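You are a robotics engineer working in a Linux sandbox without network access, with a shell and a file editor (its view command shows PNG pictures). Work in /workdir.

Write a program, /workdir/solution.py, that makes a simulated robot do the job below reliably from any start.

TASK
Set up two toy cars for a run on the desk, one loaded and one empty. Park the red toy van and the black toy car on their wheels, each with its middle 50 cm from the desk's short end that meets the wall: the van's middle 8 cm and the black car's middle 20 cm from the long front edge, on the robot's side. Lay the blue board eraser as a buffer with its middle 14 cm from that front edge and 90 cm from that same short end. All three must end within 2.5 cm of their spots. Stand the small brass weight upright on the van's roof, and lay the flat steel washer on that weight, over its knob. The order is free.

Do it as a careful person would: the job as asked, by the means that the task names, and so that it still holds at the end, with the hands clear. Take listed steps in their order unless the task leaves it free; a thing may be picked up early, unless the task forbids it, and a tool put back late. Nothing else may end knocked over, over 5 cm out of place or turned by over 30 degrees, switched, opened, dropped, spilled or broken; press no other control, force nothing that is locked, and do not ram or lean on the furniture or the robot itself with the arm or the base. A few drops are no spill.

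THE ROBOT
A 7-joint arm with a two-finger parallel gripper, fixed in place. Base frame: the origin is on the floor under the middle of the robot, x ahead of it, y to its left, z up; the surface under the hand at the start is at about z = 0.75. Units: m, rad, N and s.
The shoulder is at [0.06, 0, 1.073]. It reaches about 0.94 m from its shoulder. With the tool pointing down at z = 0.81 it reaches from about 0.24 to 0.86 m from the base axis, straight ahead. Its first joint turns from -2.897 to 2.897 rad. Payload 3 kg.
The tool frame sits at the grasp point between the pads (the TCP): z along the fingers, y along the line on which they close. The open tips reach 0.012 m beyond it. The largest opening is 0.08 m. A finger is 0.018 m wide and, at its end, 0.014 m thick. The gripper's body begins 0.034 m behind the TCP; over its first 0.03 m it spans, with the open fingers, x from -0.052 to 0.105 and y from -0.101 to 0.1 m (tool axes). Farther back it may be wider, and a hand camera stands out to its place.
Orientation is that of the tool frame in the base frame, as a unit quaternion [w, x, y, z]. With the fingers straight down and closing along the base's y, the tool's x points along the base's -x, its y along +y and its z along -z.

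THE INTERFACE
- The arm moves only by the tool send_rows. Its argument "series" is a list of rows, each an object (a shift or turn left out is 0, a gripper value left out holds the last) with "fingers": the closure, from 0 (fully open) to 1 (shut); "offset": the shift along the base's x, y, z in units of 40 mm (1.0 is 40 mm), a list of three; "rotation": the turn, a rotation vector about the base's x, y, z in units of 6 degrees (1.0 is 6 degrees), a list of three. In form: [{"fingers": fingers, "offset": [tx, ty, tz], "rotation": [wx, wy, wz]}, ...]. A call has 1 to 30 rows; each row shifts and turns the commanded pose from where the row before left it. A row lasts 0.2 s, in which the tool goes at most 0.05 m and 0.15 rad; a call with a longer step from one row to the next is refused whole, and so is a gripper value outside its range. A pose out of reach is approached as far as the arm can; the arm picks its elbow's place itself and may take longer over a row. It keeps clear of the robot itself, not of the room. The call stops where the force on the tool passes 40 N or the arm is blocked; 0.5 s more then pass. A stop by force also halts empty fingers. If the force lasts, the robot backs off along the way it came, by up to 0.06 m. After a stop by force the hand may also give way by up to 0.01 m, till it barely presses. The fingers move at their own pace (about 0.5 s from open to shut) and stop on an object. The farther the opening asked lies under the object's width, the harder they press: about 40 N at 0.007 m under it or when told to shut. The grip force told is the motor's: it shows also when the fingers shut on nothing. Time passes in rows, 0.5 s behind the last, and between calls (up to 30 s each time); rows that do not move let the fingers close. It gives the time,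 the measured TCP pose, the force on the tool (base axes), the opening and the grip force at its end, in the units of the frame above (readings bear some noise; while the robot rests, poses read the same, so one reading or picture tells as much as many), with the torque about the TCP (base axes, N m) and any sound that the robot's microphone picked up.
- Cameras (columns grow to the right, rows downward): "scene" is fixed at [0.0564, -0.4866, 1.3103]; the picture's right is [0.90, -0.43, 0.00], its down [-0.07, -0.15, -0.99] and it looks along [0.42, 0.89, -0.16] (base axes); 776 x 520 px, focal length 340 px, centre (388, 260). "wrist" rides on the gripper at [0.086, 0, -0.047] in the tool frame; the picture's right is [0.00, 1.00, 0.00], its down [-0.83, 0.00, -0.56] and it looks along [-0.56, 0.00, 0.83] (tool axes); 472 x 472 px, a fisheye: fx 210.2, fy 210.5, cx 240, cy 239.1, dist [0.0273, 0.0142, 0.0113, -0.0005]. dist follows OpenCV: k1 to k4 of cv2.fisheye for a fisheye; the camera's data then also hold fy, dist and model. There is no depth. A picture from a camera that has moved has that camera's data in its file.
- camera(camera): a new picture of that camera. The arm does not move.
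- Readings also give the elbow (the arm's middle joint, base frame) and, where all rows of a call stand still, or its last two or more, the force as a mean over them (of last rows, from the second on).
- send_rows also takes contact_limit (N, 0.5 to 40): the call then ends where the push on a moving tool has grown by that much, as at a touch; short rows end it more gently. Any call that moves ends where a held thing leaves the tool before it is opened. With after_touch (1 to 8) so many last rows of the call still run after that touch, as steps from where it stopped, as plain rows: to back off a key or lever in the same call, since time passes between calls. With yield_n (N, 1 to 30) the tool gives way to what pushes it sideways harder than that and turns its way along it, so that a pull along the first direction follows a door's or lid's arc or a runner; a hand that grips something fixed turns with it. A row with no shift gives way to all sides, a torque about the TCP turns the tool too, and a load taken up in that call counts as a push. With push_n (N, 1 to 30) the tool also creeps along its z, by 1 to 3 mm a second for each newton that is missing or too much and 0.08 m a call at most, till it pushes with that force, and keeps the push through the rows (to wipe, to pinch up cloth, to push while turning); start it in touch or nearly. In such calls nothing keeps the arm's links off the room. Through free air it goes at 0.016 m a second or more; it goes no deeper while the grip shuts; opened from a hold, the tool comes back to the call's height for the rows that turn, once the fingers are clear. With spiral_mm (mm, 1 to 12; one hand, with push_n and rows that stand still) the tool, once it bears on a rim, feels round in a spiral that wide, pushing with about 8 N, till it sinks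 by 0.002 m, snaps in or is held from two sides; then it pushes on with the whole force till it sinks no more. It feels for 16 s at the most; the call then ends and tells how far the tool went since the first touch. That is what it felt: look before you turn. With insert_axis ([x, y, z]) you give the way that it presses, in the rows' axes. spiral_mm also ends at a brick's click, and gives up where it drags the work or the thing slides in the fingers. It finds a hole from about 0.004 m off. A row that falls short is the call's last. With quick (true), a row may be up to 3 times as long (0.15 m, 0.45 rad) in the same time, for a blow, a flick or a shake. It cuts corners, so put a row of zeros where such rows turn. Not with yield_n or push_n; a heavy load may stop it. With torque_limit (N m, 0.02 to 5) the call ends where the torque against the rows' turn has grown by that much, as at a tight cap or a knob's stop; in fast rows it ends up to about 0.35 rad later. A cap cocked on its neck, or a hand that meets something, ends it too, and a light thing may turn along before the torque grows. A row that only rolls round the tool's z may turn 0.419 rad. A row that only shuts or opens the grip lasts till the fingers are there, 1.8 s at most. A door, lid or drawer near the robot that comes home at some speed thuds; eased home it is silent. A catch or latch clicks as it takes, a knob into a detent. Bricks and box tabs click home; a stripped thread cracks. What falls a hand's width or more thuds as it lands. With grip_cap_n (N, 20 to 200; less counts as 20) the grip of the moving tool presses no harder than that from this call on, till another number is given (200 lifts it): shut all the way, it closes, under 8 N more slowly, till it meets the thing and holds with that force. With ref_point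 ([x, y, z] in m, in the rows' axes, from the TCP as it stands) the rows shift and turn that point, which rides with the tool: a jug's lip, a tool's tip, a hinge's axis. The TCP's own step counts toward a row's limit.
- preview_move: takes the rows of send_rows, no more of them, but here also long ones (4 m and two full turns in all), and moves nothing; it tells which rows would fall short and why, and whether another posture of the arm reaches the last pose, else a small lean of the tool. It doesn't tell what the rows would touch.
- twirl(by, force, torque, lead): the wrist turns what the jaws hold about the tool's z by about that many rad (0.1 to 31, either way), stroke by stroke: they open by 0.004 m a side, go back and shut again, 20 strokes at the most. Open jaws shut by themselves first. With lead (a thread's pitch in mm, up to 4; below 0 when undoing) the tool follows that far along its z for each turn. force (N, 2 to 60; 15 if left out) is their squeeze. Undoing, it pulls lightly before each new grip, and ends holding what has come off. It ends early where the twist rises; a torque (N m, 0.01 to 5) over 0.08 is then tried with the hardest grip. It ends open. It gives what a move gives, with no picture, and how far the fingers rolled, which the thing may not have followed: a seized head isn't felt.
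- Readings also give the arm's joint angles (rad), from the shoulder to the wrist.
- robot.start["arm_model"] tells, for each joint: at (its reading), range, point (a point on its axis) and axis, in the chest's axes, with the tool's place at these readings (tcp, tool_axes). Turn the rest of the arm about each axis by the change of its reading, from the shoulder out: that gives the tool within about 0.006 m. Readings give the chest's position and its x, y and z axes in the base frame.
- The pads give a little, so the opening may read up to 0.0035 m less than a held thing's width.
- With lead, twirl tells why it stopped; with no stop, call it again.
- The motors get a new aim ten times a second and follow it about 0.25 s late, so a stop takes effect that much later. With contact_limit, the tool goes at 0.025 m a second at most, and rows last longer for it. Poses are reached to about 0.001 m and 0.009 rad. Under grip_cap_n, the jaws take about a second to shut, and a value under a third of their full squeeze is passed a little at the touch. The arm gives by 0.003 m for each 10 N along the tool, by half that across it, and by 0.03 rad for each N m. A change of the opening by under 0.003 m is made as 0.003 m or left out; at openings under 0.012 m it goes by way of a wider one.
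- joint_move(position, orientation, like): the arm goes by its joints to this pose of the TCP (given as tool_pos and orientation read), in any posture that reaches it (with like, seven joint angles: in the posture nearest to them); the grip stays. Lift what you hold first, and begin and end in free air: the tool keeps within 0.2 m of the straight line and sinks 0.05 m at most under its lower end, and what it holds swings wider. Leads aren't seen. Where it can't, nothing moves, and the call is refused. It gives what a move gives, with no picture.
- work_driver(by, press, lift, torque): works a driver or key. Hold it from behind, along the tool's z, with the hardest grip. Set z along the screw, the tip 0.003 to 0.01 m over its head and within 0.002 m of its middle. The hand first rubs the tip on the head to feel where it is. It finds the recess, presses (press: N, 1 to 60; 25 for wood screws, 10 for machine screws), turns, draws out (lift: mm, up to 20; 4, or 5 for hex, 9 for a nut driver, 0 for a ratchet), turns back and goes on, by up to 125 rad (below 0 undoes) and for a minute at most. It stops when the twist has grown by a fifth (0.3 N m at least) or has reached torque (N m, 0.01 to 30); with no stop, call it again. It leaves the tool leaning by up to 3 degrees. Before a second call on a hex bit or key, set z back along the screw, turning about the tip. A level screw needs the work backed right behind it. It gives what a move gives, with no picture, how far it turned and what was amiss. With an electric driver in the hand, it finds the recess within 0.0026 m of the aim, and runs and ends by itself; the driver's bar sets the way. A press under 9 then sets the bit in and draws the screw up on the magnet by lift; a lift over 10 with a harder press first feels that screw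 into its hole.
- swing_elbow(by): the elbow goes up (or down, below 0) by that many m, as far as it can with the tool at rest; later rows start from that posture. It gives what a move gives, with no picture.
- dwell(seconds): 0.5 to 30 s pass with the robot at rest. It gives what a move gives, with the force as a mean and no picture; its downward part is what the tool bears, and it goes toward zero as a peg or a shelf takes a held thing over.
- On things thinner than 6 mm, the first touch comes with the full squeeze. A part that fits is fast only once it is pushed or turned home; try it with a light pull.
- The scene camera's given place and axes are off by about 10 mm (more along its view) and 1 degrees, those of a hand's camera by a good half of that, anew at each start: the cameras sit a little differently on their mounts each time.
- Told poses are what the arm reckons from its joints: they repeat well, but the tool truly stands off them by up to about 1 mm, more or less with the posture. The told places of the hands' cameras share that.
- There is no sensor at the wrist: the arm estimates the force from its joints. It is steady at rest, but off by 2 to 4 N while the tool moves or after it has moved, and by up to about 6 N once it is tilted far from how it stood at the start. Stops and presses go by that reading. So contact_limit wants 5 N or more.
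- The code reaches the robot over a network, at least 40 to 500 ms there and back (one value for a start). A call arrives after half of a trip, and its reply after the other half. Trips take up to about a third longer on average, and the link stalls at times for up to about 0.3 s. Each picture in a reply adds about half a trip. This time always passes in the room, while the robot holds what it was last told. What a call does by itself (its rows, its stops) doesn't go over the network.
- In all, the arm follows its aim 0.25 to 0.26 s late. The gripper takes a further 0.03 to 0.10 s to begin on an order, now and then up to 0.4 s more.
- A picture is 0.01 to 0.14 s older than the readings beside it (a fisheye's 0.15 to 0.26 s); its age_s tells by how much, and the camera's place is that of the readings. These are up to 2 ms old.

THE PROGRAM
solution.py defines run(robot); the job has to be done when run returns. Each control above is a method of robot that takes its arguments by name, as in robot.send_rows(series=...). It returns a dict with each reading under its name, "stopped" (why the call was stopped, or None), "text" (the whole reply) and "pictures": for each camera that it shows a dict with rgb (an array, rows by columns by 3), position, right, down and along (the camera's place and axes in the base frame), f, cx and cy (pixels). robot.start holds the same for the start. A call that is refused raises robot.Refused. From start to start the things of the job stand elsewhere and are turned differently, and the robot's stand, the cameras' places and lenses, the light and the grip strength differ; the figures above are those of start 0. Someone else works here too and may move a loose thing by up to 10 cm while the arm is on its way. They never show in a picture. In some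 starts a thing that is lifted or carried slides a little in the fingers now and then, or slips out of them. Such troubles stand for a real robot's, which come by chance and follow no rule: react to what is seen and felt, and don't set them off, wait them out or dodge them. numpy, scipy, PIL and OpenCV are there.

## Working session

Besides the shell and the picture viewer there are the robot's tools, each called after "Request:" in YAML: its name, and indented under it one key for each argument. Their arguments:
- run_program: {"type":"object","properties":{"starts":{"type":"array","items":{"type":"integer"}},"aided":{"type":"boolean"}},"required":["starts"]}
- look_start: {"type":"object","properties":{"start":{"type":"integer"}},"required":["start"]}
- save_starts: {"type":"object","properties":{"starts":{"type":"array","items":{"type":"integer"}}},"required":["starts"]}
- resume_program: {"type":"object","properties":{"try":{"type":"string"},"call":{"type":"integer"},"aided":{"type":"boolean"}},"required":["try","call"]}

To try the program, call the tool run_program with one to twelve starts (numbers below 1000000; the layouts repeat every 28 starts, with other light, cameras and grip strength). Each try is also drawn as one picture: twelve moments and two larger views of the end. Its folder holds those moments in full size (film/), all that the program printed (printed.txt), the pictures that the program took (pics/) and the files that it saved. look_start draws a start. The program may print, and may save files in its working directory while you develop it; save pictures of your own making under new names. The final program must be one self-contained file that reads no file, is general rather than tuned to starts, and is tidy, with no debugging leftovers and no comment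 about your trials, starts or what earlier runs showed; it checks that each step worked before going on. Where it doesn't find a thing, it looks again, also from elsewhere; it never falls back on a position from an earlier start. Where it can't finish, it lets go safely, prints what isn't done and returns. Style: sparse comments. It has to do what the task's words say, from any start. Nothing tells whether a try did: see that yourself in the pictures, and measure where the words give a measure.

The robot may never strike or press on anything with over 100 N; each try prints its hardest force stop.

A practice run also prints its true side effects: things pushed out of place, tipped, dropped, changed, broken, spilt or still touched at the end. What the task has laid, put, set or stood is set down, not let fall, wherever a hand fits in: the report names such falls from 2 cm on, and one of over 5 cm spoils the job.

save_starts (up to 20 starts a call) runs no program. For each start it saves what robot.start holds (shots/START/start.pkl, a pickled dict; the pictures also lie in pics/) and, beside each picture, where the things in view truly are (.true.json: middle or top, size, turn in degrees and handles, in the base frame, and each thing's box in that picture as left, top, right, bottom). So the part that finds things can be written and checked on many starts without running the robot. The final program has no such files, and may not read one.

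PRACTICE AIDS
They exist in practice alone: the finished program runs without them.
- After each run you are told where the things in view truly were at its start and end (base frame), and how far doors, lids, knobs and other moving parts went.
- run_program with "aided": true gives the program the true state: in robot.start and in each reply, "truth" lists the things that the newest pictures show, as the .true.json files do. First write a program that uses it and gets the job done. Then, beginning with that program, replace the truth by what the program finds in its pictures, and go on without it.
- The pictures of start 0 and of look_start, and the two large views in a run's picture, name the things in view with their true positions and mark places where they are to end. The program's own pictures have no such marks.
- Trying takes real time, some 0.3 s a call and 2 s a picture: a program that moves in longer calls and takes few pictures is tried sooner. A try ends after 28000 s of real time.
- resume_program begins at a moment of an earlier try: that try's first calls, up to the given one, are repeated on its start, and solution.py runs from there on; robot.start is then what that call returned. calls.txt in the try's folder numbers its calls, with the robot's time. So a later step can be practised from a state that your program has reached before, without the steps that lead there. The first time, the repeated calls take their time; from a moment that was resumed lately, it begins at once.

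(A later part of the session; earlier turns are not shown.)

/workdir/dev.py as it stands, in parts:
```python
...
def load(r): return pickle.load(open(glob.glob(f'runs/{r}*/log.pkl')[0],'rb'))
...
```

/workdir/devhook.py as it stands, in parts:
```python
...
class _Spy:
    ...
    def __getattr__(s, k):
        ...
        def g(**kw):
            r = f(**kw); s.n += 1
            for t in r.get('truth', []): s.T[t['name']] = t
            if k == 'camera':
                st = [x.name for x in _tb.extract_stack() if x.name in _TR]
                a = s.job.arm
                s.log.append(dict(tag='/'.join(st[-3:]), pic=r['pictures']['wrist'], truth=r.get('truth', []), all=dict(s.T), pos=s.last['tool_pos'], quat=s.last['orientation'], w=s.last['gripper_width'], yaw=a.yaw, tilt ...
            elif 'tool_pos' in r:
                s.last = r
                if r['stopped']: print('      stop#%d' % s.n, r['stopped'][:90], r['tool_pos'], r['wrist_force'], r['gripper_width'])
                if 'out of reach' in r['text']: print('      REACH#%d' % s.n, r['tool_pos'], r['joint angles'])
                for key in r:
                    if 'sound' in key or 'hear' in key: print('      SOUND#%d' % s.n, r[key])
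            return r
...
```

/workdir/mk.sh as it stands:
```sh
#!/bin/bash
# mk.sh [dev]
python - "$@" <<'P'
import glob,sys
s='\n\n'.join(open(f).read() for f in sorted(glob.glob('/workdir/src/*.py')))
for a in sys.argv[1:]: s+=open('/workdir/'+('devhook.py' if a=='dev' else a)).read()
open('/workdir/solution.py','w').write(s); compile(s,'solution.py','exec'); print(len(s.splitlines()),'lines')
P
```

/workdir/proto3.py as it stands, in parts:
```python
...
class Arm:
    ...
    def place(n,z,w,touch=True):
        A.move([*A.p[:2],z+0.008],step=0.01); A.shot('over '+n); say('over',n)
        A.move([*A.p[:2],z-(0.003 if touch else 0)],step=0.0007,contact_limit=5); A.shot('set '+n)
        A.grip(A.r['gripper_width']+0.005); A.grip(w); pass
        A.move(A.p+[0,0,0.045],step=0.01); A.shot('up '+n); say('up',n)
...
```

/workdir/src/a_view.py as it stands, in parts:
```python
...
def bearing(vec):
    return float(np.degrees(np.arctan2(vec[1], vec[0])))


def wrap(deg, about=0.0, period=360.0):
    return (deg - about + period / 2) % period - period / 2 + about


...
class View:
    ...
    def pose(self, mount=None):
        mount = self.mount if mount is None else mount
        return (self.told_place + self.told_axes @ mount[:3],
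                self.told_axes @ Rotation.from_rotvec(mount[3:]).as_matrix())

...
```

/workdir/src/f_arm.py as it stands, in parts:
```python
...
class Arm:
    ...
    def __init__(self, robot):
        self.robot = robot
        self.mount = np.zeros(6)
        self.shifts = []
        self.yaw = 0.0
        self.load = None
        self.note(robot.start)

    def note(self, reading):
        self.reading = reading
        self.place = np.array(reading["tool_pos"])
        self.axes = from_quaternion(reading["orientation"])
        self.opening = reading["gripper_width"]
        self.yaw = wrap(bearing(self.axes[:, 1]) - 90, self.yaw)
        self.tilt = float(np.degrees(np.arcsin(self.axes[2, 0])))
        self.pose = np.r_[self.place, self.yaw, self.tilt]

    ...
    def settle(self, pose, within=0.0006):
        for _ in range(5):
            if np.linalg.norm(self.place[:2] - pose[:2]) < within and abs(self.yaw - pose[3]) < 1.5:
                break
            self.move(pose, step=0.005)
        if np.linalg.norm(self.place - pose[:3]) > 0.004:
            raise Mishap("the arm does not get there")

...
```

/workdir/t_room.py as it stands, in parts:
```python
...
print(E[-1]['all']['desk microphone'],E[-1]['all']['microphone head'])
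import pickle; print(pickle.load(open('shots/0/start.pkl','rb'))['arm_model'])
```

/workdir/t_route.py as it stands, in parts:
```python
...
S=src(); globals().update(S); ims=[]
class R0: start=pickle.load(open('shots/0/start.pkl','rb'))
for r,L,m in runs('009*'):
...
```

```bash
cd /workdir && for s in 0 1 2 3; do echo == $s; head -n 32 runs/010_start$s/out.txt | cut -c1-260; done
```

```text
== 0
      REACH#3 [0.1709, 0.5041, 0.9758] [0.946, 0.031, 0.41, 2.299, -0.014, 0.81, -0.993]
      REACH#7 [0.0509, 0.6247, 0.9745] [1.145, 0.368, 0.482, 1.876, -0.208, 0.951, -0.635]
      REACH#38 [0.7536, 0.2333, 0.9751] [0.087, 0.693, 0.328, 1.337, -0.229, 1.145, -2.702]
      REACH#42 [0.6512, 0.3321, 0.9753] [0.372, 0.49, 0.168, 1.641, -0.096, 1.019, -3.093]
  #43-43 t59 p13 search red van -> red van(0.6591 0.1634 0.7620 y45 l0 s0.41)[err [-3.9 -1.6 -2. ] y-0 tl0] |  w0.0800
  #43-43 t59 p13 search black car -> black car(0.8306 0.3029 0.7600 y-23 l0 s0.50)[err [-2.4  0.9 -2. ] y-6 tl0] |  w0.0800
  #43-43 t59 p13 search brass weight -> brass weight(0.5739 0.0420 0.7583 y-45 l0 s1.21)[err [-1.1  2.   0.3] y-0 tl0] |  w0.0800
  #43-43 t59 p13 search washer -> washer(0.7180 -0.0348 0.7512 y-45 l0 s0.74)[err [-1.   0.2  0.2] y0 tl0] |  w0.0800
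  #43-43 t59 p13 search eraser -> eraser(0.5388 0.1368 0.7640 y45 l0 s0.70)[err [-1.2  0.8  0. ] y-0 tl0] |  w0.0800
  #0-43 t59 p13 learn_desk  -> None |  w0.0800
      REACH#45 [0.7189, 0.2226, 0.9752] [0.592, 0.562, -0.33, 1.552, 0.202, 1.059, -0.574]
  #47-47 t91 p14 sight red van -> red van(0.6628 0.1658 0.7620 y45 l0 s0.59)[err [-0.2  0.8 -2. ] y0 tl0] |  w0.0800
  #50-50 t94 p15 is_still red van -> True |  w0.0800
  #47-54 t100 p15 pick red van -> ([0.0001 0.     0.0032] ) | [ 0.663   0.1657  0.7652 45.1779 -0.0618] w0.0285
      route (0.93 0.19 h12 y45) (0.91 0.18 h12 y-45) (0.83 0.18 h12 y-45) (0.74 0.12 h12 y-45) (0.66 0.12 h12 y-45) (0.58 0.10 h12 y-45) (0.50 0.08 h12 y-45) maxlift 12 n0
  #54-58 t118 p15 carry red van -> [  0.2836   0.3963   0.7652 -45.0517  -0.0618] | [  0.2854   0.3974   0.7766 -45.0282  -0.1058] w0.0285
      stop#60 stopped in row 15: the force on the tool changed by as much as was asked; the commanded po [0.2835, 0.3969, 0.7657] [0.8, 0.4, 0.8] 0.0285
  #60-64 t128 p15 release red van -> None | [  0.2836   0.3964   0.8041 -45.0282  -0.1058] w0.0800
  #67-67 t131 p16 sight red van -> red van(0.2837 0.3971 0.7620 y-45 l0 s0.51)[err [ 0.7  0.1 -2. ] y-0 tl0] |  w0.0800
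      REACH#71 [0.7711, 0.328, 0.9743] [0.749, 0.761, -0.379, 1.323, -0.012, 0.867, -2.244]
      REACH#72 [0.7716, 0.3268, 0.9338] [-0.37, 1.606, 1.684, 1.23, -1.477, 1.354, -3.641]
      REACH#73 [0.7713, 0.3275, 0.9338] [-0.37, 1.606, 1.682, 1.23, -1.475, 1.356, -3.641]
  #74-74 t147 p17 sight black car -> black car(0.8330 0.3026 0.7600 y-16 l0 s0.74)[err [-0.   0.6 -2. ] y1 tl0] |  w0.0800
      REACH#75 [0.7713, 0.3275, 0.9338] [-0.37, 1.606, 1.682, 1.23, -1.475, 1.354, -3.639]
      REACH#76 [0.7713, 0.3276, 0.9338] [-0.37, 1.606, 1.682, 1.23, -1.475, 1.354, -3.639]
      REACH#77 [0.7713, 0.3275, 0.9338] [-0.37, 1.606, 1.682, 1.23, -1.475, 1.354, -3.639]
      REACH#78 [0.7713, 0.3275, 0.9338] [-0.37, 1.606, 1.682, 1.23, -1.475, 1.354, -3.639]
      REACH#79 [0.7713, 0.3275, 0.9338] [-0.37, 1.606, 1.682, 1.23, -1.475, 1.354, -3.639]
  #80-80 t151 p18 is_still black car -> True |  w0.0800
      REACH#82 [0.7712, 0.3276, 0.9338] [-0.37, 1.606, 1.682, 1.23, -1.475, 1.354, -3.639]
      REACH#83 [0.7713, 0.3276, 0.9338] [-0.37, 1.606, 1.682, 1.23, -1.475, 1.354, -3.639]
      REACH#84 [0.7713, 0.3275, 0.9338] [-0.37, 1.606, 1.682, 1.23, -1.475, 1.354, -3.639]
== 1
      REACH#18 [0.4558, 0.3451, 0.9749] [1.033, 0.059, -0.318, 2.267, 0.017, 0.817, -0.082]
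      REACH#22 [0.6034, 0.3469, 0.9756] [0.735, 0.391, -0.185, 1.796, 0.08, 0.963, 1.042]
      REACH#38 [0.7543, 0.3054, 0.9745] [0.169, 0.82, 0.391, 1.138, -0.302, 1.236, -2.594]
      REACH#42 [0.6525, 0.4039, 0.975] [0.342, 0.642, 0.337, 1.424, -0.222, 1.115, -2.955]
  #43-43 t70 p13 search red van -> red van(0.5587 0.1622 0.7620 y45 l0 s0.47)[err [-0.3 -0.8 -2. ] y-0 tl0] |  w0.0800
  #43-43 t70 p13 search black car -> black car(0.8279 0.3510 0.7600 y-23 l0 s0.44)[err [ 0.9 -2.  -2. ] y-6 tl0] |  w0.0800
  #43-43 t70 p13 search brass weight -> brass weight(0.5847 0.3771 0.7583 y-45 l0 s1.79)[err [-0.3 -0.9  0.3] y0 tl0] |  w0.0800
  #43-43 t70 p13 search washer -> washer(0.5812 0.1056 0.7512 y-45 l0 s0.70)[err [ 1.2 -0.4  0.2] y0 tl0] |  w0.0800
  #43-43 t70 p13 search eraser -> eraser(0.3909 0.3479 0.7640 y45 l0 s0.67)[err [ 0.9 -0.1  0. ] y-0 tl0] |  w0.0800
  #0-43 t70 p13 learn_desk  -> None |  w0.0800
  #46-46 t102 p14 sight red van -> red van(0.5583 0.1622 0.7620 y45 l0 s0.64)[err [-0.7 -0.8 -2. ] y-0 tl0] |  w0.0800
  #49-49 t106 p15 is_still red van -> True |  w0.0800
  #46-50 pick red van(0.5583 0.1622 0.7620 y45 l0 s0.64)[err [-0.7 -0.8 -2. ] y-0 tl0] RAISED Mishap('the arm does not get there')
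red van: the arm does not get there
  #50-53 t112 p15 let_go  -> None |  w0.0800
  #56-56 t115 p16 sight red van -> red van(0.5583 0.1619 0.7620 y45 l0 s0.64)[err [-0.7 -1.1 -2. ] y-0 tl0] |  w0.0800
  #59-59 t119 p17 is_still red van -> True |  w0.0800
  #56-60 pick red van(0.5583 0.1619 0.7620 y45 l0 s0.64)[err [-0.7 -1.1 -2. ] y-0 tl0] RAISED Mishap('the arm does not get there')
red van: the arm does not get there
  #60-63 t126 p17 let_go  -> None |  w0.0800
  #66-66 t129 p18 sight red van -> red van(0.5582 0.1623 0.7620 y45 l0 s0.65)[err [-0.8 -0.7 -2. ] y-0 tl0] |  w0.0800
  #69-69 t133 p19 is_still red van -> True |  w0.0800
  #66-70 pick red van(0.5582 0.1623 0.7620 y45 l0 s0.65)[err [-0.8 -0.7 -2. ] y-0 tl0] RAISED Mishap('the arm does not get there')
red van: the arm does not get there
  #70-73 t140 p19 let_go  -> None |  w0.0800
  #76-76 t143 p20 sight red van -> red van(0.5581 0.1617 0.7620 y45 l0 s0.64)[err [-0.9 -1.3 -2. ] y-0 tl0] |  w0.0800
  #79-79 t147 p21 is_still red van -> True |  w0.0800
  #76-80 pick red van(0.5581 0.1617 0.7620 y45 l0 s0.64)[err [-0.9 -1.3 -2. ] y-0 tl0] RAISED Mishap('the arm does not get there')
red van: the arm does not get there
  #80-83 t154 p21 let_go  -> None |  w0.0800
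  #86-86 t157 p22 sight red van -> red van(0.5597 0.1622 0.7620 y45 l0 s0.63)[err [ 0.7 -0.8 -2. ] y-0 tl0] |  w0.0800
  #89-89 t161 p23 is_still red van -> True |  w0.0800
== 2
      REACH#6 [0.0457, 0.6193, 0.9754] [1.304, 0.325, 0.311, 1.909, -0.119, 0.92, -0.689]
      REACH#31 [0.7323, -0.0249, 0.9762] [0.229, 0.483, -0.311, 1.669, 0.169, 1.011, -0.578]
      REACH#41 [0.6161, 0.3562, 0.9747] [0.248, 0.456, 0.368, 1.726, -0.185, 0.991, -2.983]
  #42-42 t60 p13 search red van -> red van(0.6210 0.1875 0.7620 y45 l0 s0.47)[err [-2.  -1.5 -2. ] y-0 tl0] |  w0.0800
  #42-42 t60 p13 search black car -> black car(0.8165 0.3171 0.7600 y-23 l0 s0.50)[err [-2.5 -0.9 -2. ] y-6 tl0] |  w0.0800
  #42-42 t60 p13 search brass weight -> brass weight(0.6632 0.0997 0.7583 y-45 l0 s1.78)[err [ 0.2 -0.3  0.3] y0 tl0] |  w0.0800
  #42-42 t60 p13 search washer -> washer(0.5180 0.2854 0.7512 y-45 l0 s0.72)[err [-0.   0.4  0.2] y-0 tl0] |  w0.0800
  #42-42 t60 p13 search eraser -> eraser(0.4473 0.2799 0.7640 y45 l0 s0.60)[err [ 3.3 -0.1  0. ] y-0 tl0] |  w0.0800
  #0-42 t60 p13 learn_desk  -> None |  w0.0800
  #45-45 t90 p14 sight red van -> red van(0.6233 0.1890 0.7620 y45 l0 s0.57)[err [ 0.3 -0.  -2. ] y-0 tl0] |  w0.0800
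  #48-48 t94 p15 is_still red van -> True |  w0.0800
  #45-49 pick red van(0.6233 0.1890 0.7620 y45 l0 s0.57)[err [ 0.3 -0.  -2. ] y-0 tl0] RAISED Mishap('the arm does not get there')
red van: the arm does not get there
  #49-52 t99 p15 let_go  -> None |  w0.0800
  #55-55 t102 p16 sight red van -> red van(0.6237 0.1890 0.7620 y45 l0 s0.58)[err [ 0.7  0.  -2. ] y0 tl0] |  w0.0800
  #58-58 t106 p17 is_still red van -> True |  w0.0800
  #55-59 pick red van(0.6237 0.1890 0.7620 y45 l0 s0.58)[err [ 0.7  0.  -2. ] y0 tl0] RAISED Mishap('the arm does not get there')
red van: the arm does not get there
  #59-62 t112 p17 let_go  -> None |  w0.0800
  #65-65 t115 p18 sight red van -> red van(0.6235 0.1889 0.7620 y45 l0 s0.58)[err [ 0.5 -0.1 -2. ] y0 tl0] |  w0.0800
  #68-68 t118 p19 is_still red van -> True |  w0.0800
  #65-69 pick red van(0.6235 0.1889 0.7620 y45 l0 s0.58)[err [ 0.5 -0.1 -2. ] y0 tl0] RAISED Mishap('the arm does not get there')
red van: the arm does not get there
  #69-72 t124 p19 let_go  -> None |  w0.0800
  #75-75 t127 p20 sight red van -> red van(0.6234 0.1893 0.7620 y45 l0 s0.57)[err [ 0.4  0.3 -2. ] y-0 tl0] |  w0.0800
  #78-78 t130 p21 is_still red van -> True |  w0.0800
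  #75-79 pick red van(0.6234 0.1893 0.7620 y45 l0 s0.57)[err [ 0.4  0.3 -2. ] y-0 tl0] RAISED Mishap('the arm does not get there')
red van: the arm does not get there
  #79-82 t136 p21 let_go  -> None |  w0.0800
  #85-85 t139 p22 sight red van -> red van(0.6230 0.1890 0.7620 y45 l0 s0.58)[err [ 0.  0. -2.] y0 tl0] |  w0.0800
  #88-88 t143 p23 is_still red van -> True |  w0.0800
  #85-89 pick red van(0.6230 0.1890 0.7620 y45 l0 s0.58)[err [ 0.  0. -2.] y0 tl0] RAISED Mishap('the arm does not get there')
== 3
      REACH#3 [0.1317, 0.4658, 0.9745] [0.939, -0.099, 0.478, 2.445, 0.072, 0.791, -0.993]
      REACH#7 [0.012, 0.5849, 0.9741] [1.096, 0.269, 0.583, 2.033, -0.187, 0.894, -0.574]
      REACH#38 [0.7159, 0.1912, 0.9741] [-0.04, 0.531, 0.387, 1.618, -0.22, 1.031, -2.728]
      REACH#42 [0.6147, 0.2891, 0.9753] [-0.023, 0.382, 0.55, 1.873, -0.237, 0.956, -3.033]
  #43-43 t68 p13 search red van -> red van(0.5535 0.0838 0.7620 y45 l0 s0.54)[err [-2.5 -1.2 -2. ] y-0 tl0] |  w0.0801
  #43-43 t68 p13 search black car -> black car(0.7901 0.2458 0.7600 y-23 l0 s0.45)[err [-1.9 -1.2 -2. ] y-6 tl0] |  w0.0801
  #43-43 t68 p13 search brass weight -> brass weight(0.4800 0.0840 0.7583 y-45 l0 s1.50)[err [-1.  -1.   0.3] y0 tl0] |  w0.0801
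  #43-43 t68 p13 search washer -> washer(0.6635 -0.0495 0.7512 y-45 l0 s0.81)[err [ 0.5 -0.5  0.2] y0 tl0] |  w0.0801
  #43-43 t68 p13 search eraser -> eraser(0.5141 0.1631 0.7640 y45 l0 s0.67)[err [2.1 0.1 0. ] y-0 tl0] |  w0.0801
  #0-43 t68 p13 learn_desk  -> None |  w0.0801
  #46-46 t100 p14 sight red van -> red van(0.5552 0.0855 0.7620 y45 l0 s0.64)[err [-0.8  0.5 -2. ] y0 tl0] |  w0.0801
  #49-49 t104 p15 is_still red van -> True |  w0.0801
  #46-50 pick red van(0.5552 0.0855 0.7620 y45 l0 s0.64)[err [-0.8  0.5 -2. ] y0 tl0] RAISED Mishap('the arm does not get there')
red van: the arm does not get there
  #50-53 t111 p15 let_go  -> None |  w0.0801
  #56-56 t114 p16 sight red van -> red van(0.5554 0.0853 0.7620 y45 l0 s0.64)[err [-0.6  0.3 -2. ] y-0 tl0] |  w0.0801
  #59-59 t118 p17 is_still red van -> True |  w0.0801
  #56-60 pick red van(0.5554 0.0853 0.7620 y45 l0 s0.64)[err [-0.6  0.3 -2. ] y-0 tl0] RAISED Mishap('the arm does not get there')
red van: the arm does not get there
  #60-63 t126 p17 let_go  -> None |  w0.0801
  #66-66 t129 p18 sight red van -> red van(0.5555 0.0856 0.7620 y45 l0 s0.64)[err [-0.5  0.6 -2. ] y-0 tl0] |  w0.0801
  #69-69 t133 p19 is_still red van -> True |  w0.0801
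  #66-74 t141 p19 pick red van -> ([-0.0002 -0.      0.0027] ) | [ 0.5549  0.0858  0.7647 44.7734 -0.1745] w0.0286
      route (0.91 0.10 h12 y45) (0.91 0.14 h12 y-45) (0.87 0.23 h12 y-45) (0.77 0.22 h12 y-45) (0.69 0.15 h12 y-45) (0.60 0.10 h12 y-45) (0.50 0.08 h12 y-45) maxlift 12 n0
  #74-76 carry red van RAISED Mishap('it slipped from the fingers')
red van: it slipped from the fingers
  #76-79 t155 p19 let_go  -> None |  w0.0799
  #82-82 t158 p20 sight red van -> red van(0.6201 0.1653 0.7620 y-44 l0 s0.61)[err [ 0.1  0.3 -2. ] y0 tl0] |  w0.0799
  #85-85 t162 p21 is_still red van -> True |  w0.0799
  #82-86 pick red van(0.6201 0.1653 0.7620 y-44 l0 s0.61)[err [ 0.1  0.3 -2. ] y0 tl0] RAISED Mishap('the arm does not get there')
red van: the arm does not get there
  #86-89 t169 p21 let_go  -> None |  w0.0799
```

```bash
cd /workdir && sed -n 1,8p runs/010_start0/calls.txt | cut -c1-400; sed -n 66,78p runs/010_start0/calls.txt | cut -c1-600; ls runs/010_start0; for s in 1 2 3; do grep -n "black car" runs/010_start$s/out.txt | head -5 | cut -c1-200; grep -n "REACH" runs/010_start$s/out.txt | sed -n 4,12p; done
```

```text
1 1.2 s send_rows
2 6.2 s send_rows
3 7.0 s swing_elbow
4 7.1 s camera
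5 8.1 s send_rows
6 9.9 s send_rows
7 10.7 s swing_elbow
8 10.8 s camera
66 131.3 s send_rows
67 131.4 s camera
68 133.6 s send_rows
69 140.1 s send_rows
70 141.3 s send_rows
71 142.3 s swing_elbow
72 146.5 s send_rows
73 147.2 s send_rows
74 147.3 s camera
75 148.3 s send_rows
76 149.0 s send_rows
77 149.9 s swing_elbow
78 150.6 s send_rows
calls.txt
dev.pkl
film
film.png
out.txt
pics
printed.txt
solution.py
6:  #43-43 t70 p13 search black car -> black car(0.8279 0.3510 0.7600 y-23 l0 s0.44)[err [ 0.9 -2.  -2. ] y-6 tl0] |  w0.0800
44:  #113-113 t220 p25 sight black car -> black car(0.8219 0.3450 0.7600 y-29 l0 s-0.00)[err [-5.1 -8.  -2. ] y-12 tl0] |  w0.0798
45:  #113-113 t220 p25 search black car -> None |  w0.0798
51:  #122-122 t230 p27 search black car -> None |  w0.0798
78:  #170-170 t272 p38 search black car -> black car(0.4725 0.7451 0.7600 y-45 l0 s0.38)[err [-354.5  392.1   -2. ] y-28 tl0] |  w0.0798
4:      REACH#42 [0.6525, 0.4039, 0.975] [0.342, 0.642, 0.337, 1.424, -0.222, 1.115, -2.955]
39:      REACH#107 [0.4609, 0.4612, 0.9749] [-0.339, 1.723, 1.847, 1.902, -1.52, 1.682, -3.641]
40:      REACH#108 [0.4608, 0.4612, 0.9749] [-0.339, 1.721, 1.847, 1.902, -1.518, 1.681, -3.641]
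41:      REACH#110 [0.4608, 0.4612, 0.9749] [-0.339, 1.721, 1.847, 1.902, -1.518, 1.681, -3.641]
42:      REACH#111 [0.4608, 0.4612, 0.9749] [-0.339, 1.721, 1.847, 1.902, -1.518, 1.681, -3.641]
43:      REACH#112 [0.4608, 0.4612, 0.9749] [-0.339, 1.721, 1.847, 1.902, -1.518, 1.681, -3.641]
46:      REACH#115 [0.4608, 0.4612, 0.9749] [-0.339, 1.721, 1.847, 1.902, -1.518, 1.681, -3.641]
47:      REACH#116 [0.4602, 0.4612, 0.9753] [-0.337, 1.717, 1.845, 1.901, -1.515, 1.684, -3.644]
48:      REACH#117 [0.4599, 0.4609, 0.975] [-0.337, 1.717, 1.845, 1.902, -1.515, 1.684, -3.644]
5:  #42-42 t60 p13 search black car -> black car(0.8165 0.3171 0.7600 y-23 l0 s0.50)[err [-2.5 -0.9 -2. ] y-6 tl0] |  w0.0800
66:  #162-162 t263 p35 sight black car -> black car(0.8187 0.3181 0.7600 y-16 l0 s0.79)[err [-0.3  0.1 -2. ] y1 tl0] |  w0.0796
72:  #168-168 t267 p36 is_still black car -> True |  w0.0796
83:  #162-179 pick black car(0.8187 0.3181 0.7600 y-16 l0 s0.79)[err [-0.3  0.1 -2. ] y1 tl0] RAISED Mishap('the arm does not get there')
84:black car: the arm does not get there
63:      REACH#159 [0.7554, 0.3434, 0.9756] [0.682, 0.716, -0.241, 1.356, -0.157, 0.874, -2.142]
64:      REACH#160 [0.7565, 0.342, 0.9319] [-0.37, 1.595, 1.665, 1.267, -1.454, 1.346, -3.648]
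65:      REACH#161 [0.756, 0.3428, 0.9321] [-0.37, 1.595, 1.665, 1.267, -1.454, 1.346, -3.646]
67:      REACH#163 [0.756, 0.3428, 0.932] [-0.37, 1.595, 1.665, 1.267, -1.454, 1.346, -3.646]
68:      REACH#164 [0.756, 0.3428, 0.932] [-0.37, 1.595, 1.665, 1.267, -1.454, 1.346, -3.646]
69:      REACH#165 [0.756, 0.3428, 0.932] [-0.37, 1.595, 1.665, 1.267, -1.454, 1.346, -3.646]
70:      REACH#166 [0.756, 0.3428, 0.932] [-0.37, 1.595, 1.665, 1.267, -1.454, 1.346, -3.646]
71:      REACH#167 [0.756, 0.3428, 0.932] [-0.37, 1.595, 1.665, 1.267, -1.454, 1.346, -3.646]
73:      REACH#170 [0.756, 0.3428, 0.932] [-0.37, 1.595, 1.665, 1.267, -1.454, 1.346, -3.646]
6:  #43-43 t68 p13 search black car -> black car(0.7901 0.2458 0.7600 y-23 l0 s0.45)[err [-1.9 -1.2 -2. ] y-6 tl0] |  w0.0801
69:  #166-166 t298 p35 sight black car -> black car(0.7911 0.2483 0.7600 y-15 l0 s0.75)[err [-0.9  1.3 -2. ] y2 tl0] |  w0.0794
73:  #170-170 t302 p36 is_still black car -> True |  w0.0794
84:  #166-181 pick black car(0.7911 0.2483 0.7600 y-15 l0 s0.75)[err [-0.9  1.3 -2. ] y2 tl0] RAISED Mishap('the arm does not get there')
85:black car: the arm does not get there
4:      REACH#42 [0.6147, 0.2891, 0.9753] [-0.023, 0.382, 0.55, 1.873, -0.237, 0.956, -3.033]
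66:      REACH#163 [0.703, 0.2156, 0.9753] [-0.625, 1.407, 1.665, 1.552, -1.417, 1.667, -3.644]
67:      REACH#164 [0.7026, 0.2159, 0.9749] [-0.625, 1.405, 1.663, 1.552, -1.415, 1.665, -3.644]
68:      REACH#165 [0.7032, 0.2146, 0.974] [-0.618, 1.473, 1.719, 1.55, -1.484, 1.719, -3.641]
70:      REACH#167 [0.7032, 0.2146, 0.974] [-0.618, 1.471, 1.717, 1.55, -1.482, 1.721, -3.641]
71:      REACH#168 [0.7032, 0.2146, 0.974] [-0.618, 1.471, 1.717, 1.55, -1.482, 1.721, -3.641]
72:      REACH#169 [0.7032, 0.2146, 0.974] [-0.618, 1.471, 1.717, 1.55, -1.482, 1.721, -3.641]
74:      REACH#172 [0.7031, 0.2151, 0.974] [-0.597, 1.578, 1.812, 1.55, -1.592, 1.81, -3.637]
75:      REACH#173 [0.7033, 0.2148, 0.9737] [-0.597, 1.576, 1.81, 1.548, -1.59, 1.81, -3.637]
```

View /workdir/runs/010_start0/film.png

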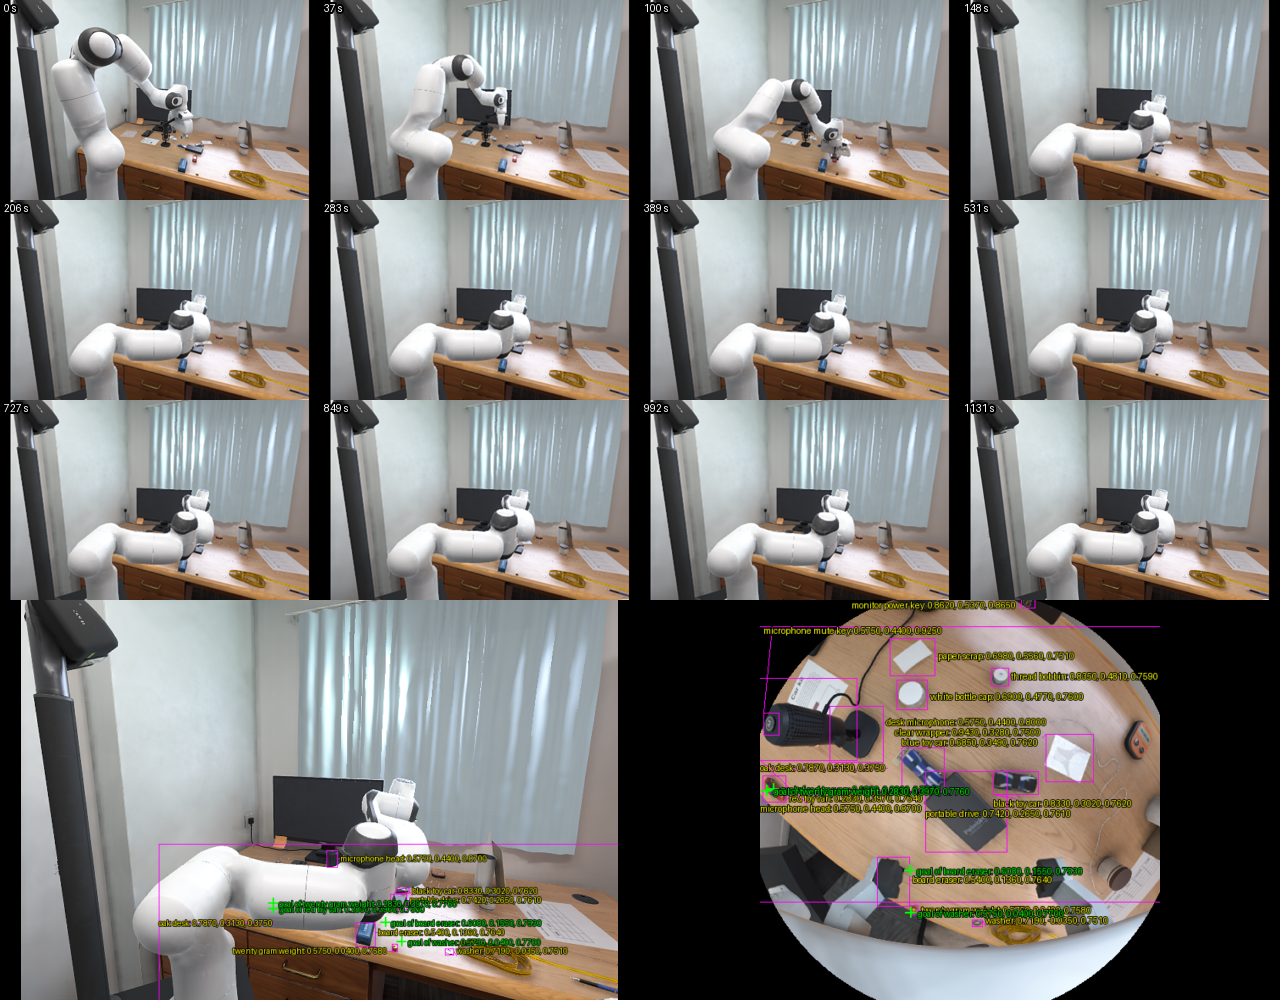

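```bash
cd /workdir && python - <<'P'
import re,pickle
p='src/f_arm.py'; s=open(p).read()
s=s.replace("        self.yaw = 0.0\n        self.load","        self.load")
s=s.replace("self.yaw = wrap(bearing(self.axes[:, 1]) - 90, self.yaw)","self.yaw = wrap(bearing(self.axes[:, 1]) - 90, bearing(self.place) - np.degrees(reading[\"joint angles\"][6]))")
s=s.replace("""            if np.linalg.norm(self.place[:2] - pose[:2]) < within and abs(self.yaw - pose[3]) < 1.5:
                break""","""            off = np.abs(self.pose - pose)
            if np.hypot(*off[:2]) < within and off[2] < 0.002 and off[3] < 1.5:
                break""")
open(p,'w').write(s)
p='devhook.py'; s=open(p).read()
s=s.replace("if 'out of reach' in r['text']:","if 'out of reach' in r['text'] and k == 'send_rows':")
open(p,'w').write(s)
st=pickle.load(open('shots/0/start.pkl','rb')); print(st['arm_model']); print([k for k in st])
P
./mk.sh dev
```

```text
{'at': [0.23911, -0.26808, 0.01152, 2.55953, 0.00384, 0.8505, 0.24696], 'range': [[-2.86234, 2.86234], [-1.72788, 1.72788], [-2.86234, 2.86234], [0.10472, 3.03687], [-2.86234, 2.86234], [-0.57596, 3.12414], [-3.64774, 2.07694]], 'point': [[0.06, 0.0, 0.0], [0.06, 0.0, 0.0], [-0.0213, -0.0198, 0.3047], [0.0558, -0.0001, 0.3266], [0.3882, 0.0843, 0.1351], [0.3882, 0.0843, 0.1351], [0.4734, 0.1059, 0.0281]], 'axis': [[0.0, 0.0, 1.0], [-0.2369, 0.9715, 0.0], [-0.2573, -0.0627, 0.9643], [-0.2477, 0.9688, -0.0031], [0.7284, 0.1841, -0.66], [-0.2452, 0.9695, -0.0002], [-0.0005, -0.0003, -1.0]], 'slides': [False, False, False, False, False, False, False], 'tcp': [0.4734, 0.1058, -0.0719], 'tool_axes': [[-1.0, -0.0008, 0.0005], [-0.0008, 1.0, -0.0003], [-0.0005, -0.0003, -1.0]]}
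['stopped', 'text', 'time_s', 'tool_pos', 'orientation', 'wrist_force', 'ft_torque', 'gripper_width', 'finger_force', 'joint angles', 'elbow', 'chest position', 'chest axes', 'pictures', 'arm_model']
1149 lines
```

Request:
run_program:
  starts: [0,1,2,3]
  aided: true

```text
start 0: the program ran to its end; ended at 555 s after 349 calls; force stops 0; side effects: none; picture: runs/011_start0/film.png
truly, at the start (base frame, m): red toy van middle [0.663, 0.165, 0.764], turned 45.0 degrees; oak desk middle [0.787, 0.313, 0.375], turned 45.0 degrees; black toy car middle [0.833, 0.302, 0.762], turned -17.0 degrees; board eraser middle [0.54, 0.136, 0.764], turned 45.0 degrees; twenty gram weight middle [0.575, 0.04, 0.758], turned 24.0 degrees; washer middle [0.719, -0.035, 0.751], turned -76.0 degrees; microphone mute key middle [0.575, 0.44, 0.925], slid to -0.0 (shut 0.0, open 0.002); microphone head middle [0.575, 0.44, 0.87], turned to -0.0 degrees (shut 0.0, open 35.0); portable drive middle [0.742, 0.265, 0.761], turned 124.0 degrees; blue toy car middle [0.685, 0.349, 0.762], turned -56.0 degrees; desk microphone middle [0.575, 0.44, 0.8], turned 45.0 degrees
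truly, at the end (base frame, m): red toy van middle [0.284, 0.396, 0.764], turned -45.0 degrees; oak desk middle [0.787, 0.313, 0.375], turned 45.0 degrees; black toy car middle [0.55, 0.3, 0.762], turned -39.0 degrees; board eraser middle [0.609, 0.156, 0.764], turned 44.0 degrees; twenty gram weight middle [0.575, 0.04, 0.758], turned 24.0 degrees; washer middle [0.719, -0.035, 0.751], turned -76.0 degrees; portable drive middle [0.742, 0.265, 0.761], turned 124.0 degrees; microphone mute key middle [0.575, 0.44, 0.925], slid to -0.0 (shut 0.0, open 0.002); blue toy car middle [0.685, 0.349, 0.762], turned -56.0 degrees; microphone head middle [0.575, 0.44, 0.87], turned to -0.0 degrees (shut 0.0, open 35.0); desk microphone middle [0.575, 0.44, 0.8], turned 45.0 degrees; white bottle cap middle [0.69, 0.477, 0.76], turned 45.0 degrees; clear wrapper middle [0.943, 0.328, 0.75], its own corners [[0.965, 0.281, 0.75], [0.995, 0.334, 0.75], [0.921, 0.375, 0.75], [0.891, 0.323, 0.75]], 100% lying open; thread bobbin middle [0.835, 0.481, 0.759], turned 45.0 degrees; monitor power key middle [0.862, 0.537, 0.865], slid to -0.0 (shut 0.0, open 0.002); microphone cord middle [0.653, 0.574, 0.781]
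truly, parts that move: microphone mute key slides from 0 (shut) to 2 (open) mm: -0 at the start, -0 to -0 on the way, -0 at the end; microphone head turns from 0 (shut) to 35 (open) degrees: -0 at the start, -0 to -0 on the way, -0 at the end; top left desk drawer slides from 0 (shut) to 400 (open) mm: 0 at the start, 0 to 0 on the way, 0 at the end; phone home key slides from 0 (shut) to 2 (open) mm: -0 at the start, -0 to -0 on the way, -0 at the end; monitor screen turns from 0 (shut) to 15 (open) degrees: -0 at the start, -0 to -0 on the way, -0 at the end; top right desk drawer slides from 0 (shut) to 400 (open) mm: 0 at the start, 0 to 0 on the way, 0 at the end; red van rear left wheel turns from 0 (shut) to 360 (open) degrees: 0 at the start, 0 to 0 on the way, 0 at the end; monitor power key slides from 0 (shut) to 2 (open) mm: -0 at the start, -0 to -0 on the way, -0 at the end
ass weight: there is no room to take the brass weight / brass weight: there is no room to take the brass weight / brass weight: the brass weight could not be made out / brass weight: there is no room to take the brass weight / brass weight: there is no room to take the brass weight / brass weight: there is no room to take the brass weight / brass weight: there is no room to take the brass weight / brass weight: there is no room to take the brass weight / Not done: black car, brass weight, washer t554 calls 349 pics 72 cpu 65

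start 1: the program ran to its end; ended at 425 s after 199 calls; force stops 0; side effects: none; picture: runs/011_start1/film.png
truly, at the start (base frame, m): red toy van middle [0.559, 0.163, 0.764], turned 45.0 degrees; oak desk middle [0.787, 0.384, 0.375], turned 45.0 degrees; black toy car middle [0.827, 0.353, 0.762], turned -17.0 degrees; board eraser middle [0.39, 0.348, 0.764], turned 45.0 degrees; twenty gram weight middle [0.585, 0.378, 0.758], turned -83.0 degrees; washer middle [0.58, 0.106, 0.751], turned -51.0 degrees; microphone mute key middle [0.575, 0.511, 0.925], slid to -0.0 (shut 0.0, open 0.002); kit leaflet middle [0.478, 0.633, 0.751], its own corners [[0.489, 0.543, 0.75], [0.567, 0.614, 0.751], [0.468, 0.724, 0.75], [0.39, 0.653, 0.75]], 100% lying open
truly, at the end (base frame, m): red toy van middle [0.284, 0.467, 0.764], turned -45.0 degrees; oak desk middle [0.787, 0.384, 0.375], turned 45.0 degrees; black toy car middle [0.37, 0.551, 0.762], turned -46.0 degrees; board eraser middle [0.61, 0.225, 0.764], turned 45.0 degrees; twenty gram weight middle [0.276, 0.473, 0.782], turned -83.0 degrees; washer middle [0.277, 0.474, 0.785], turned -52.0 degrees; portable drive middle [0.742, 0.335, 0.761], turned 124.0 degrees; microphone mute key middle [0.575, 0.511, 0.925], slid to -0.0 (shut 0.0, open 0.002); blue toy car middle [0.685, 0.42, 0.762], turned -56.0 degrees; microphone head middle [0.575, 0.511, 0.87], turned to -0.0 degrees (shut 0.0, open 35.0); desk microphone middle [0.575, 0.511, 0.8], turned 45.0 degrees; white bottle cap middle [0.69, 0.548, 0.76], turned 45.0 degrees; clear wrapper middle [0.943, 0.399, 0.75], its own corners [[0.965, 0.352, 0.75], [0.995, 0.404, 0.75], [0.921, 0.446, 0.75], [0.891, 0.394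, 0.75]], 100% lying open; thread bobbin middle [0.835, 0.552, 0.759], turned 45.0 degrees; microphone cord middle [0.653, 0.645, 0.781]; paper scrap middle [0.698, 0.627, 0.751], its own corners [[0.679, 0.596, 0.751], [0.734, 0.622, 0.751], [0.717, 0.658, 0.751], [0.662, 0.632, 0.75]], 100% lying open
truly, parts that move: microphone mute key slides from 0 (shut) to 2 (open) mm: -0 at the start, -0 to -0 on the way, -0 at the end; microphone head turns from 0 (shut) to 35 (open) degrees: -0 at the start, -0 to -0 on the way, -0 at the end; phone home key slides from 0 (shut) to 2 (open) mm: -0 at the start, -0 to -0 on the way, -0 at the end; top left desk drawer slides from 0 (shut) to 400 (open) mm: 0 at the start, 0 to 0 on the way, 0 at the end; monitor screen turns from 0 (shut) to 15 (open) degrees: -0 at the start, -0 to -0 on the way, -0 at the end; top right desk drawer slides from 0 (shut) to 400 (open) mm: 0 at the start, 0 to 0 on the way, 0 at the end; red van front left wheel turns from 0 (shut) to 360 (open) degrees: 0 at the start, -3.1 to 0.1 on the way, -3.1 at the end; red van rear left wheel turns from 0 (shut) to 360 (open) degrees: 0 at the start, -2 to 0 on the way, -2 at the end
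Done. t425 calls 199 pics 31 cpu 33

start 2: the program ran to its end; ended at 358 s after 169 calls; force stops 0; side effects: none; picture: runs/011_start2/film.png
truly, at the start (base frame, m): red toy van middle [0.623, 0.189, 0.764], turned 45.0 degrees; oak desk middle [0.752, 0.349, 0.375], turned 45.0 degrees; black toy car middle [0.819, 0.318, 0.762], turned -17.0 degrees; board eraser middle [0.444, 0.28, 0.764], turned 45.0 degrees; twenty gram weight middle [0.663, 0.1, 0.758], turned -132.0 degrees; washer middle [0.518, 0.285, 0.751], turned 110.0 degrees; microphone mute key middle [0.54, 0.476, 0.925], slid to -0.0 (shut 0.0, open 0.002); microphone head middle [0.54, 0.476, 0.87], turned to -0.0 degrees (shut 0.0, open 35.0); desk microphone middle [0.54, 0.476, 0.8], turned 45.0 degrees; kit leaflet middle [0.443, 0.598, 0.751], its own corners [[0.453, 0.508, 0.75], [0.531, 0.578, 0.751], [0.432, 0.688, 0.75], [0.354, 0.618, 0.75]], 100% lying open; blue toy car middle [0.649, 0.384, 0.762], turned -56.0 degrees; white bottle cap middle [0.654, 0.513, 0.76], turned 45.0 degrees; microphone cord middle [0.617, 0.61, 0.781]; top right desk drawer middle [0.472, 0.408, 0.614], slid to 0.0 (shut 0.0, open 0.4); phone home key middle [0.433, 0.716, 0.761], slid to -0.0 (shut 0.0, open 0.002); portable drive middle [0.707, 0.3, 0.761], turned 124.0 degrees
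truly, at the end (base frame, m): red toy van middle [0.249, 0.432, 0.764], turned -46.0 degrees; oak desk middle [0.752, 0.349, 0.375], turned 45.0 degrees; black toy car middle [0.335, 0.514, 0.762], turned -45.0 degrees; board eraser middle [0.574, 0.189, 0.764], turned 45.0 degrees; portable drive middle [0.707, 0.3, 0.761], turned 124.0 degrees; microphone mute key middle [0.54, 0.476, 0.925], slid to -0.0 (shut 0.0, open 0.002); blue toy car middle [0.649, 0.384, 0.762], turned -56.0 degrees; microphone head middle [0.54, 0.476, 0.87], turned to -0.0 degrees (shut 0.0, open 35.0); desk microphone middle [0.54, 0.476, 0.8], turned 45.0 degrees; white bottle cap middle [0.654, 0.513, 0.76], turned 45.0 degrees; clear wrapper middle [0.908, 0.364, 0.75], its own corners [[0.93, 0.317, 0.75], [0.959, 0.369, 0.75], [0.885, 0.411, 0.75], [0.856, 0.359, 0.75]], 100% lying open; thread bobbin middle [0.8, 0.517, 0.759], turned 45.0 degrees; monitor power key middle [0.827, 0.572, 0.865], slid to -0.0 (shut 0.0, open 0.002); microphone cord middle [0.617, 0.61, 0.781]; paper scrap middle [0.663, 0.592, 0.751], its own corners [[0.644, 0.561, 0.751], [0.698, 0.586, 0.751], [0.681, 0.622, 0.751], [0.627, 0.597, 0.75]], 100% lying open; top right desk drawer middle [0.472, 0.408, 0.614], slid to 0.0 (shut 0.0, open 0.4)
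truly, parts that move: microphone mute key slides from 0 (shut) to 2 (open) mm: -0 at the start, -0 to -0 on the way, -0 at the end; microphone head turns from 0 (shut) to 35 (open) degrees: -0 at the start, -0 to -0 on the way, -0 at the end; top right desk drawer slides from 0 (shut) to 400 (open) mm: 0 at the start, 0 to 0 on the way, 0 at the end; phone home key slides from 0 (shut) to 2 (open) mm: -0 at the start, -0 to -0 on the way, -0 at the end; top left desk drawer slides from 0 (shut) to 400 (open) mm: 0 at the start, 0 to 0 on the way, 0 at the end; monitor screen turns from 0 (shut) to 15 (open) degrees: -0 at the start, -0 to -0 on the way, -0 at the end; red van rear left wheel turns from 0 (shut) to 360 (open) degrees: 0 at the start, -0.6 to 0 on the way, -0.6 at the end; monitor power key slides from 0 (shut) to 2 (open) mm: -0 at the start, -0 to -0 on the way, -0 at the end
Done. t358 calls 169 pics 30 cpu 32

start 3: the program ran to its end; ended at 537 s after 257 calls; force stops 0; side effects: none; picture: runs/011_start3/film.png
truly, at the start (base frame, m): red toy van middle [0.556, 0.085, 0.764], turned 45.0 degrees; oak desk middle [0.752, 0.278, 0.375], turned 45.0 degrees; black toy car middle [0.792, 0.247, 0.762], turned -17.0 degrees; board eraser middle [0.512, 0.163, 0.764], turned 45.0 degrees; twenty gram weight middle [0.481, 0.085, 0.758], turned -55.0 degrees; washer middle [0.663, -0.049, 0.751], turned 169.0 degrees; portable drive middle [0.706, 0.229, 0.761], turned 124.0 degrees; microphone mute key middle [0.54, 0.405, 0.925], slid to -0.0 (shut 0.0, open 0.002); microphone head middle [0.54, 0.405, 0.87], turned to -0.0 degrees (shut 0.0, open 35.0)
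truly, at the end (base frame, m): red toy van middle [0.249, 0.358, 0.764], turned -45.0 degrees; oak desk middle [0.752, 0.278, 0.375], turned 45.0 degrees; black toy car middle [0.333, 0.443, 0.762], turned -45.0 degrees; board eraser middle [0.573, 0.118, 0.764], turned 44.0 degrees; twenty gram weight middle [0.239, 0.366, 0.782], turned -72.0 degrees; washer middle [0.237, 0.366, 0.785], turned -170.0 degrees; portable drive middle [0.706, 0.229, 0.761], turned 124.0 degrees; microphone mute key middle [0.54, 0.405, 0.925], slid to -0.0 (shut 0.0, open 0.002); blue toy car middle [0.649, 0.314, 0.762], turned -56.0 degrees; microphone head middle [0.54, 0.405, 0.87], turned to -0.0 degrees (shut 0.0, open 35.0); desk microphone middle [0.54, 0.405, 0.8], turned 45.0 degrees; white bottle cap middle [0.654, 0.442, 0.76], turned 45.0 degrees; clear wrapper middle [0.908, 0.293, 0.75], its own corners [[0.93, 0.246, 0.75], [0.959, 0.299, 0.75], [0.885, 0.34, 0.75], [0.856, 0.288, 0.75]], 100% lying open; thread bobbin middle [0.8, 0.446, 0.759], turned 45.0 degrees; microphone cord middle [0.617, 0.539, 0.781]; paper scrap middle [0.663, 0.521, 0.751], its own corners [[0.644, 0.49, 0.751], [0.698, 0.516, 0.751], [0.681, 0.552, 0.751], [0.627, 0.527, 0.75]], 100% lying open
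truly, parts that move: microphone mute key slides from 0 (shut) to 2 (open) mm: -0 at the start, -0 to -0 on the way, -0 at the end; microphone head turns from 0 (shut) to 35 (open) degrees: -0 at the start, -0 to -0 on the way, -0 at the end; top left desk drawer slides from 0 (shut) to 400 (open) mm: 0 at the start, 0 to 0 on the way, 0 at the end; phone home key slides from 0 (shut) to 2 (open) mm: -0 at the start, -0 to -0 on the way, -0 at the end; monitor screen turns from 0 (shut) to 15 (open) degrees: -0 at the start, -0 to -0 on the way, -0 at the end; top right desk drawer slides from 0 (shut) to 400 (open) mm: 0 at the start, 0 to 0 on the way, 0 at the end; red van front left wheel turns from 0 (shut) to 360 (open) degrees: 0 at the start, 0 to 162.2 on the way, 162.2 at the end; red van rear left wheel turns from 0 (shut) to 360 (open) degrees: 0 at the start, -279.2 to 0 on the way, -279.2 at the end
red van: it slipped from the fingers / red van: it slipped from the fingers / brass weight: it slipped from the fingers / washer: it slipped from the fingers / washer: it slipped from the fingers / Done. t537 calls 257 pics 40 cpu 37
```

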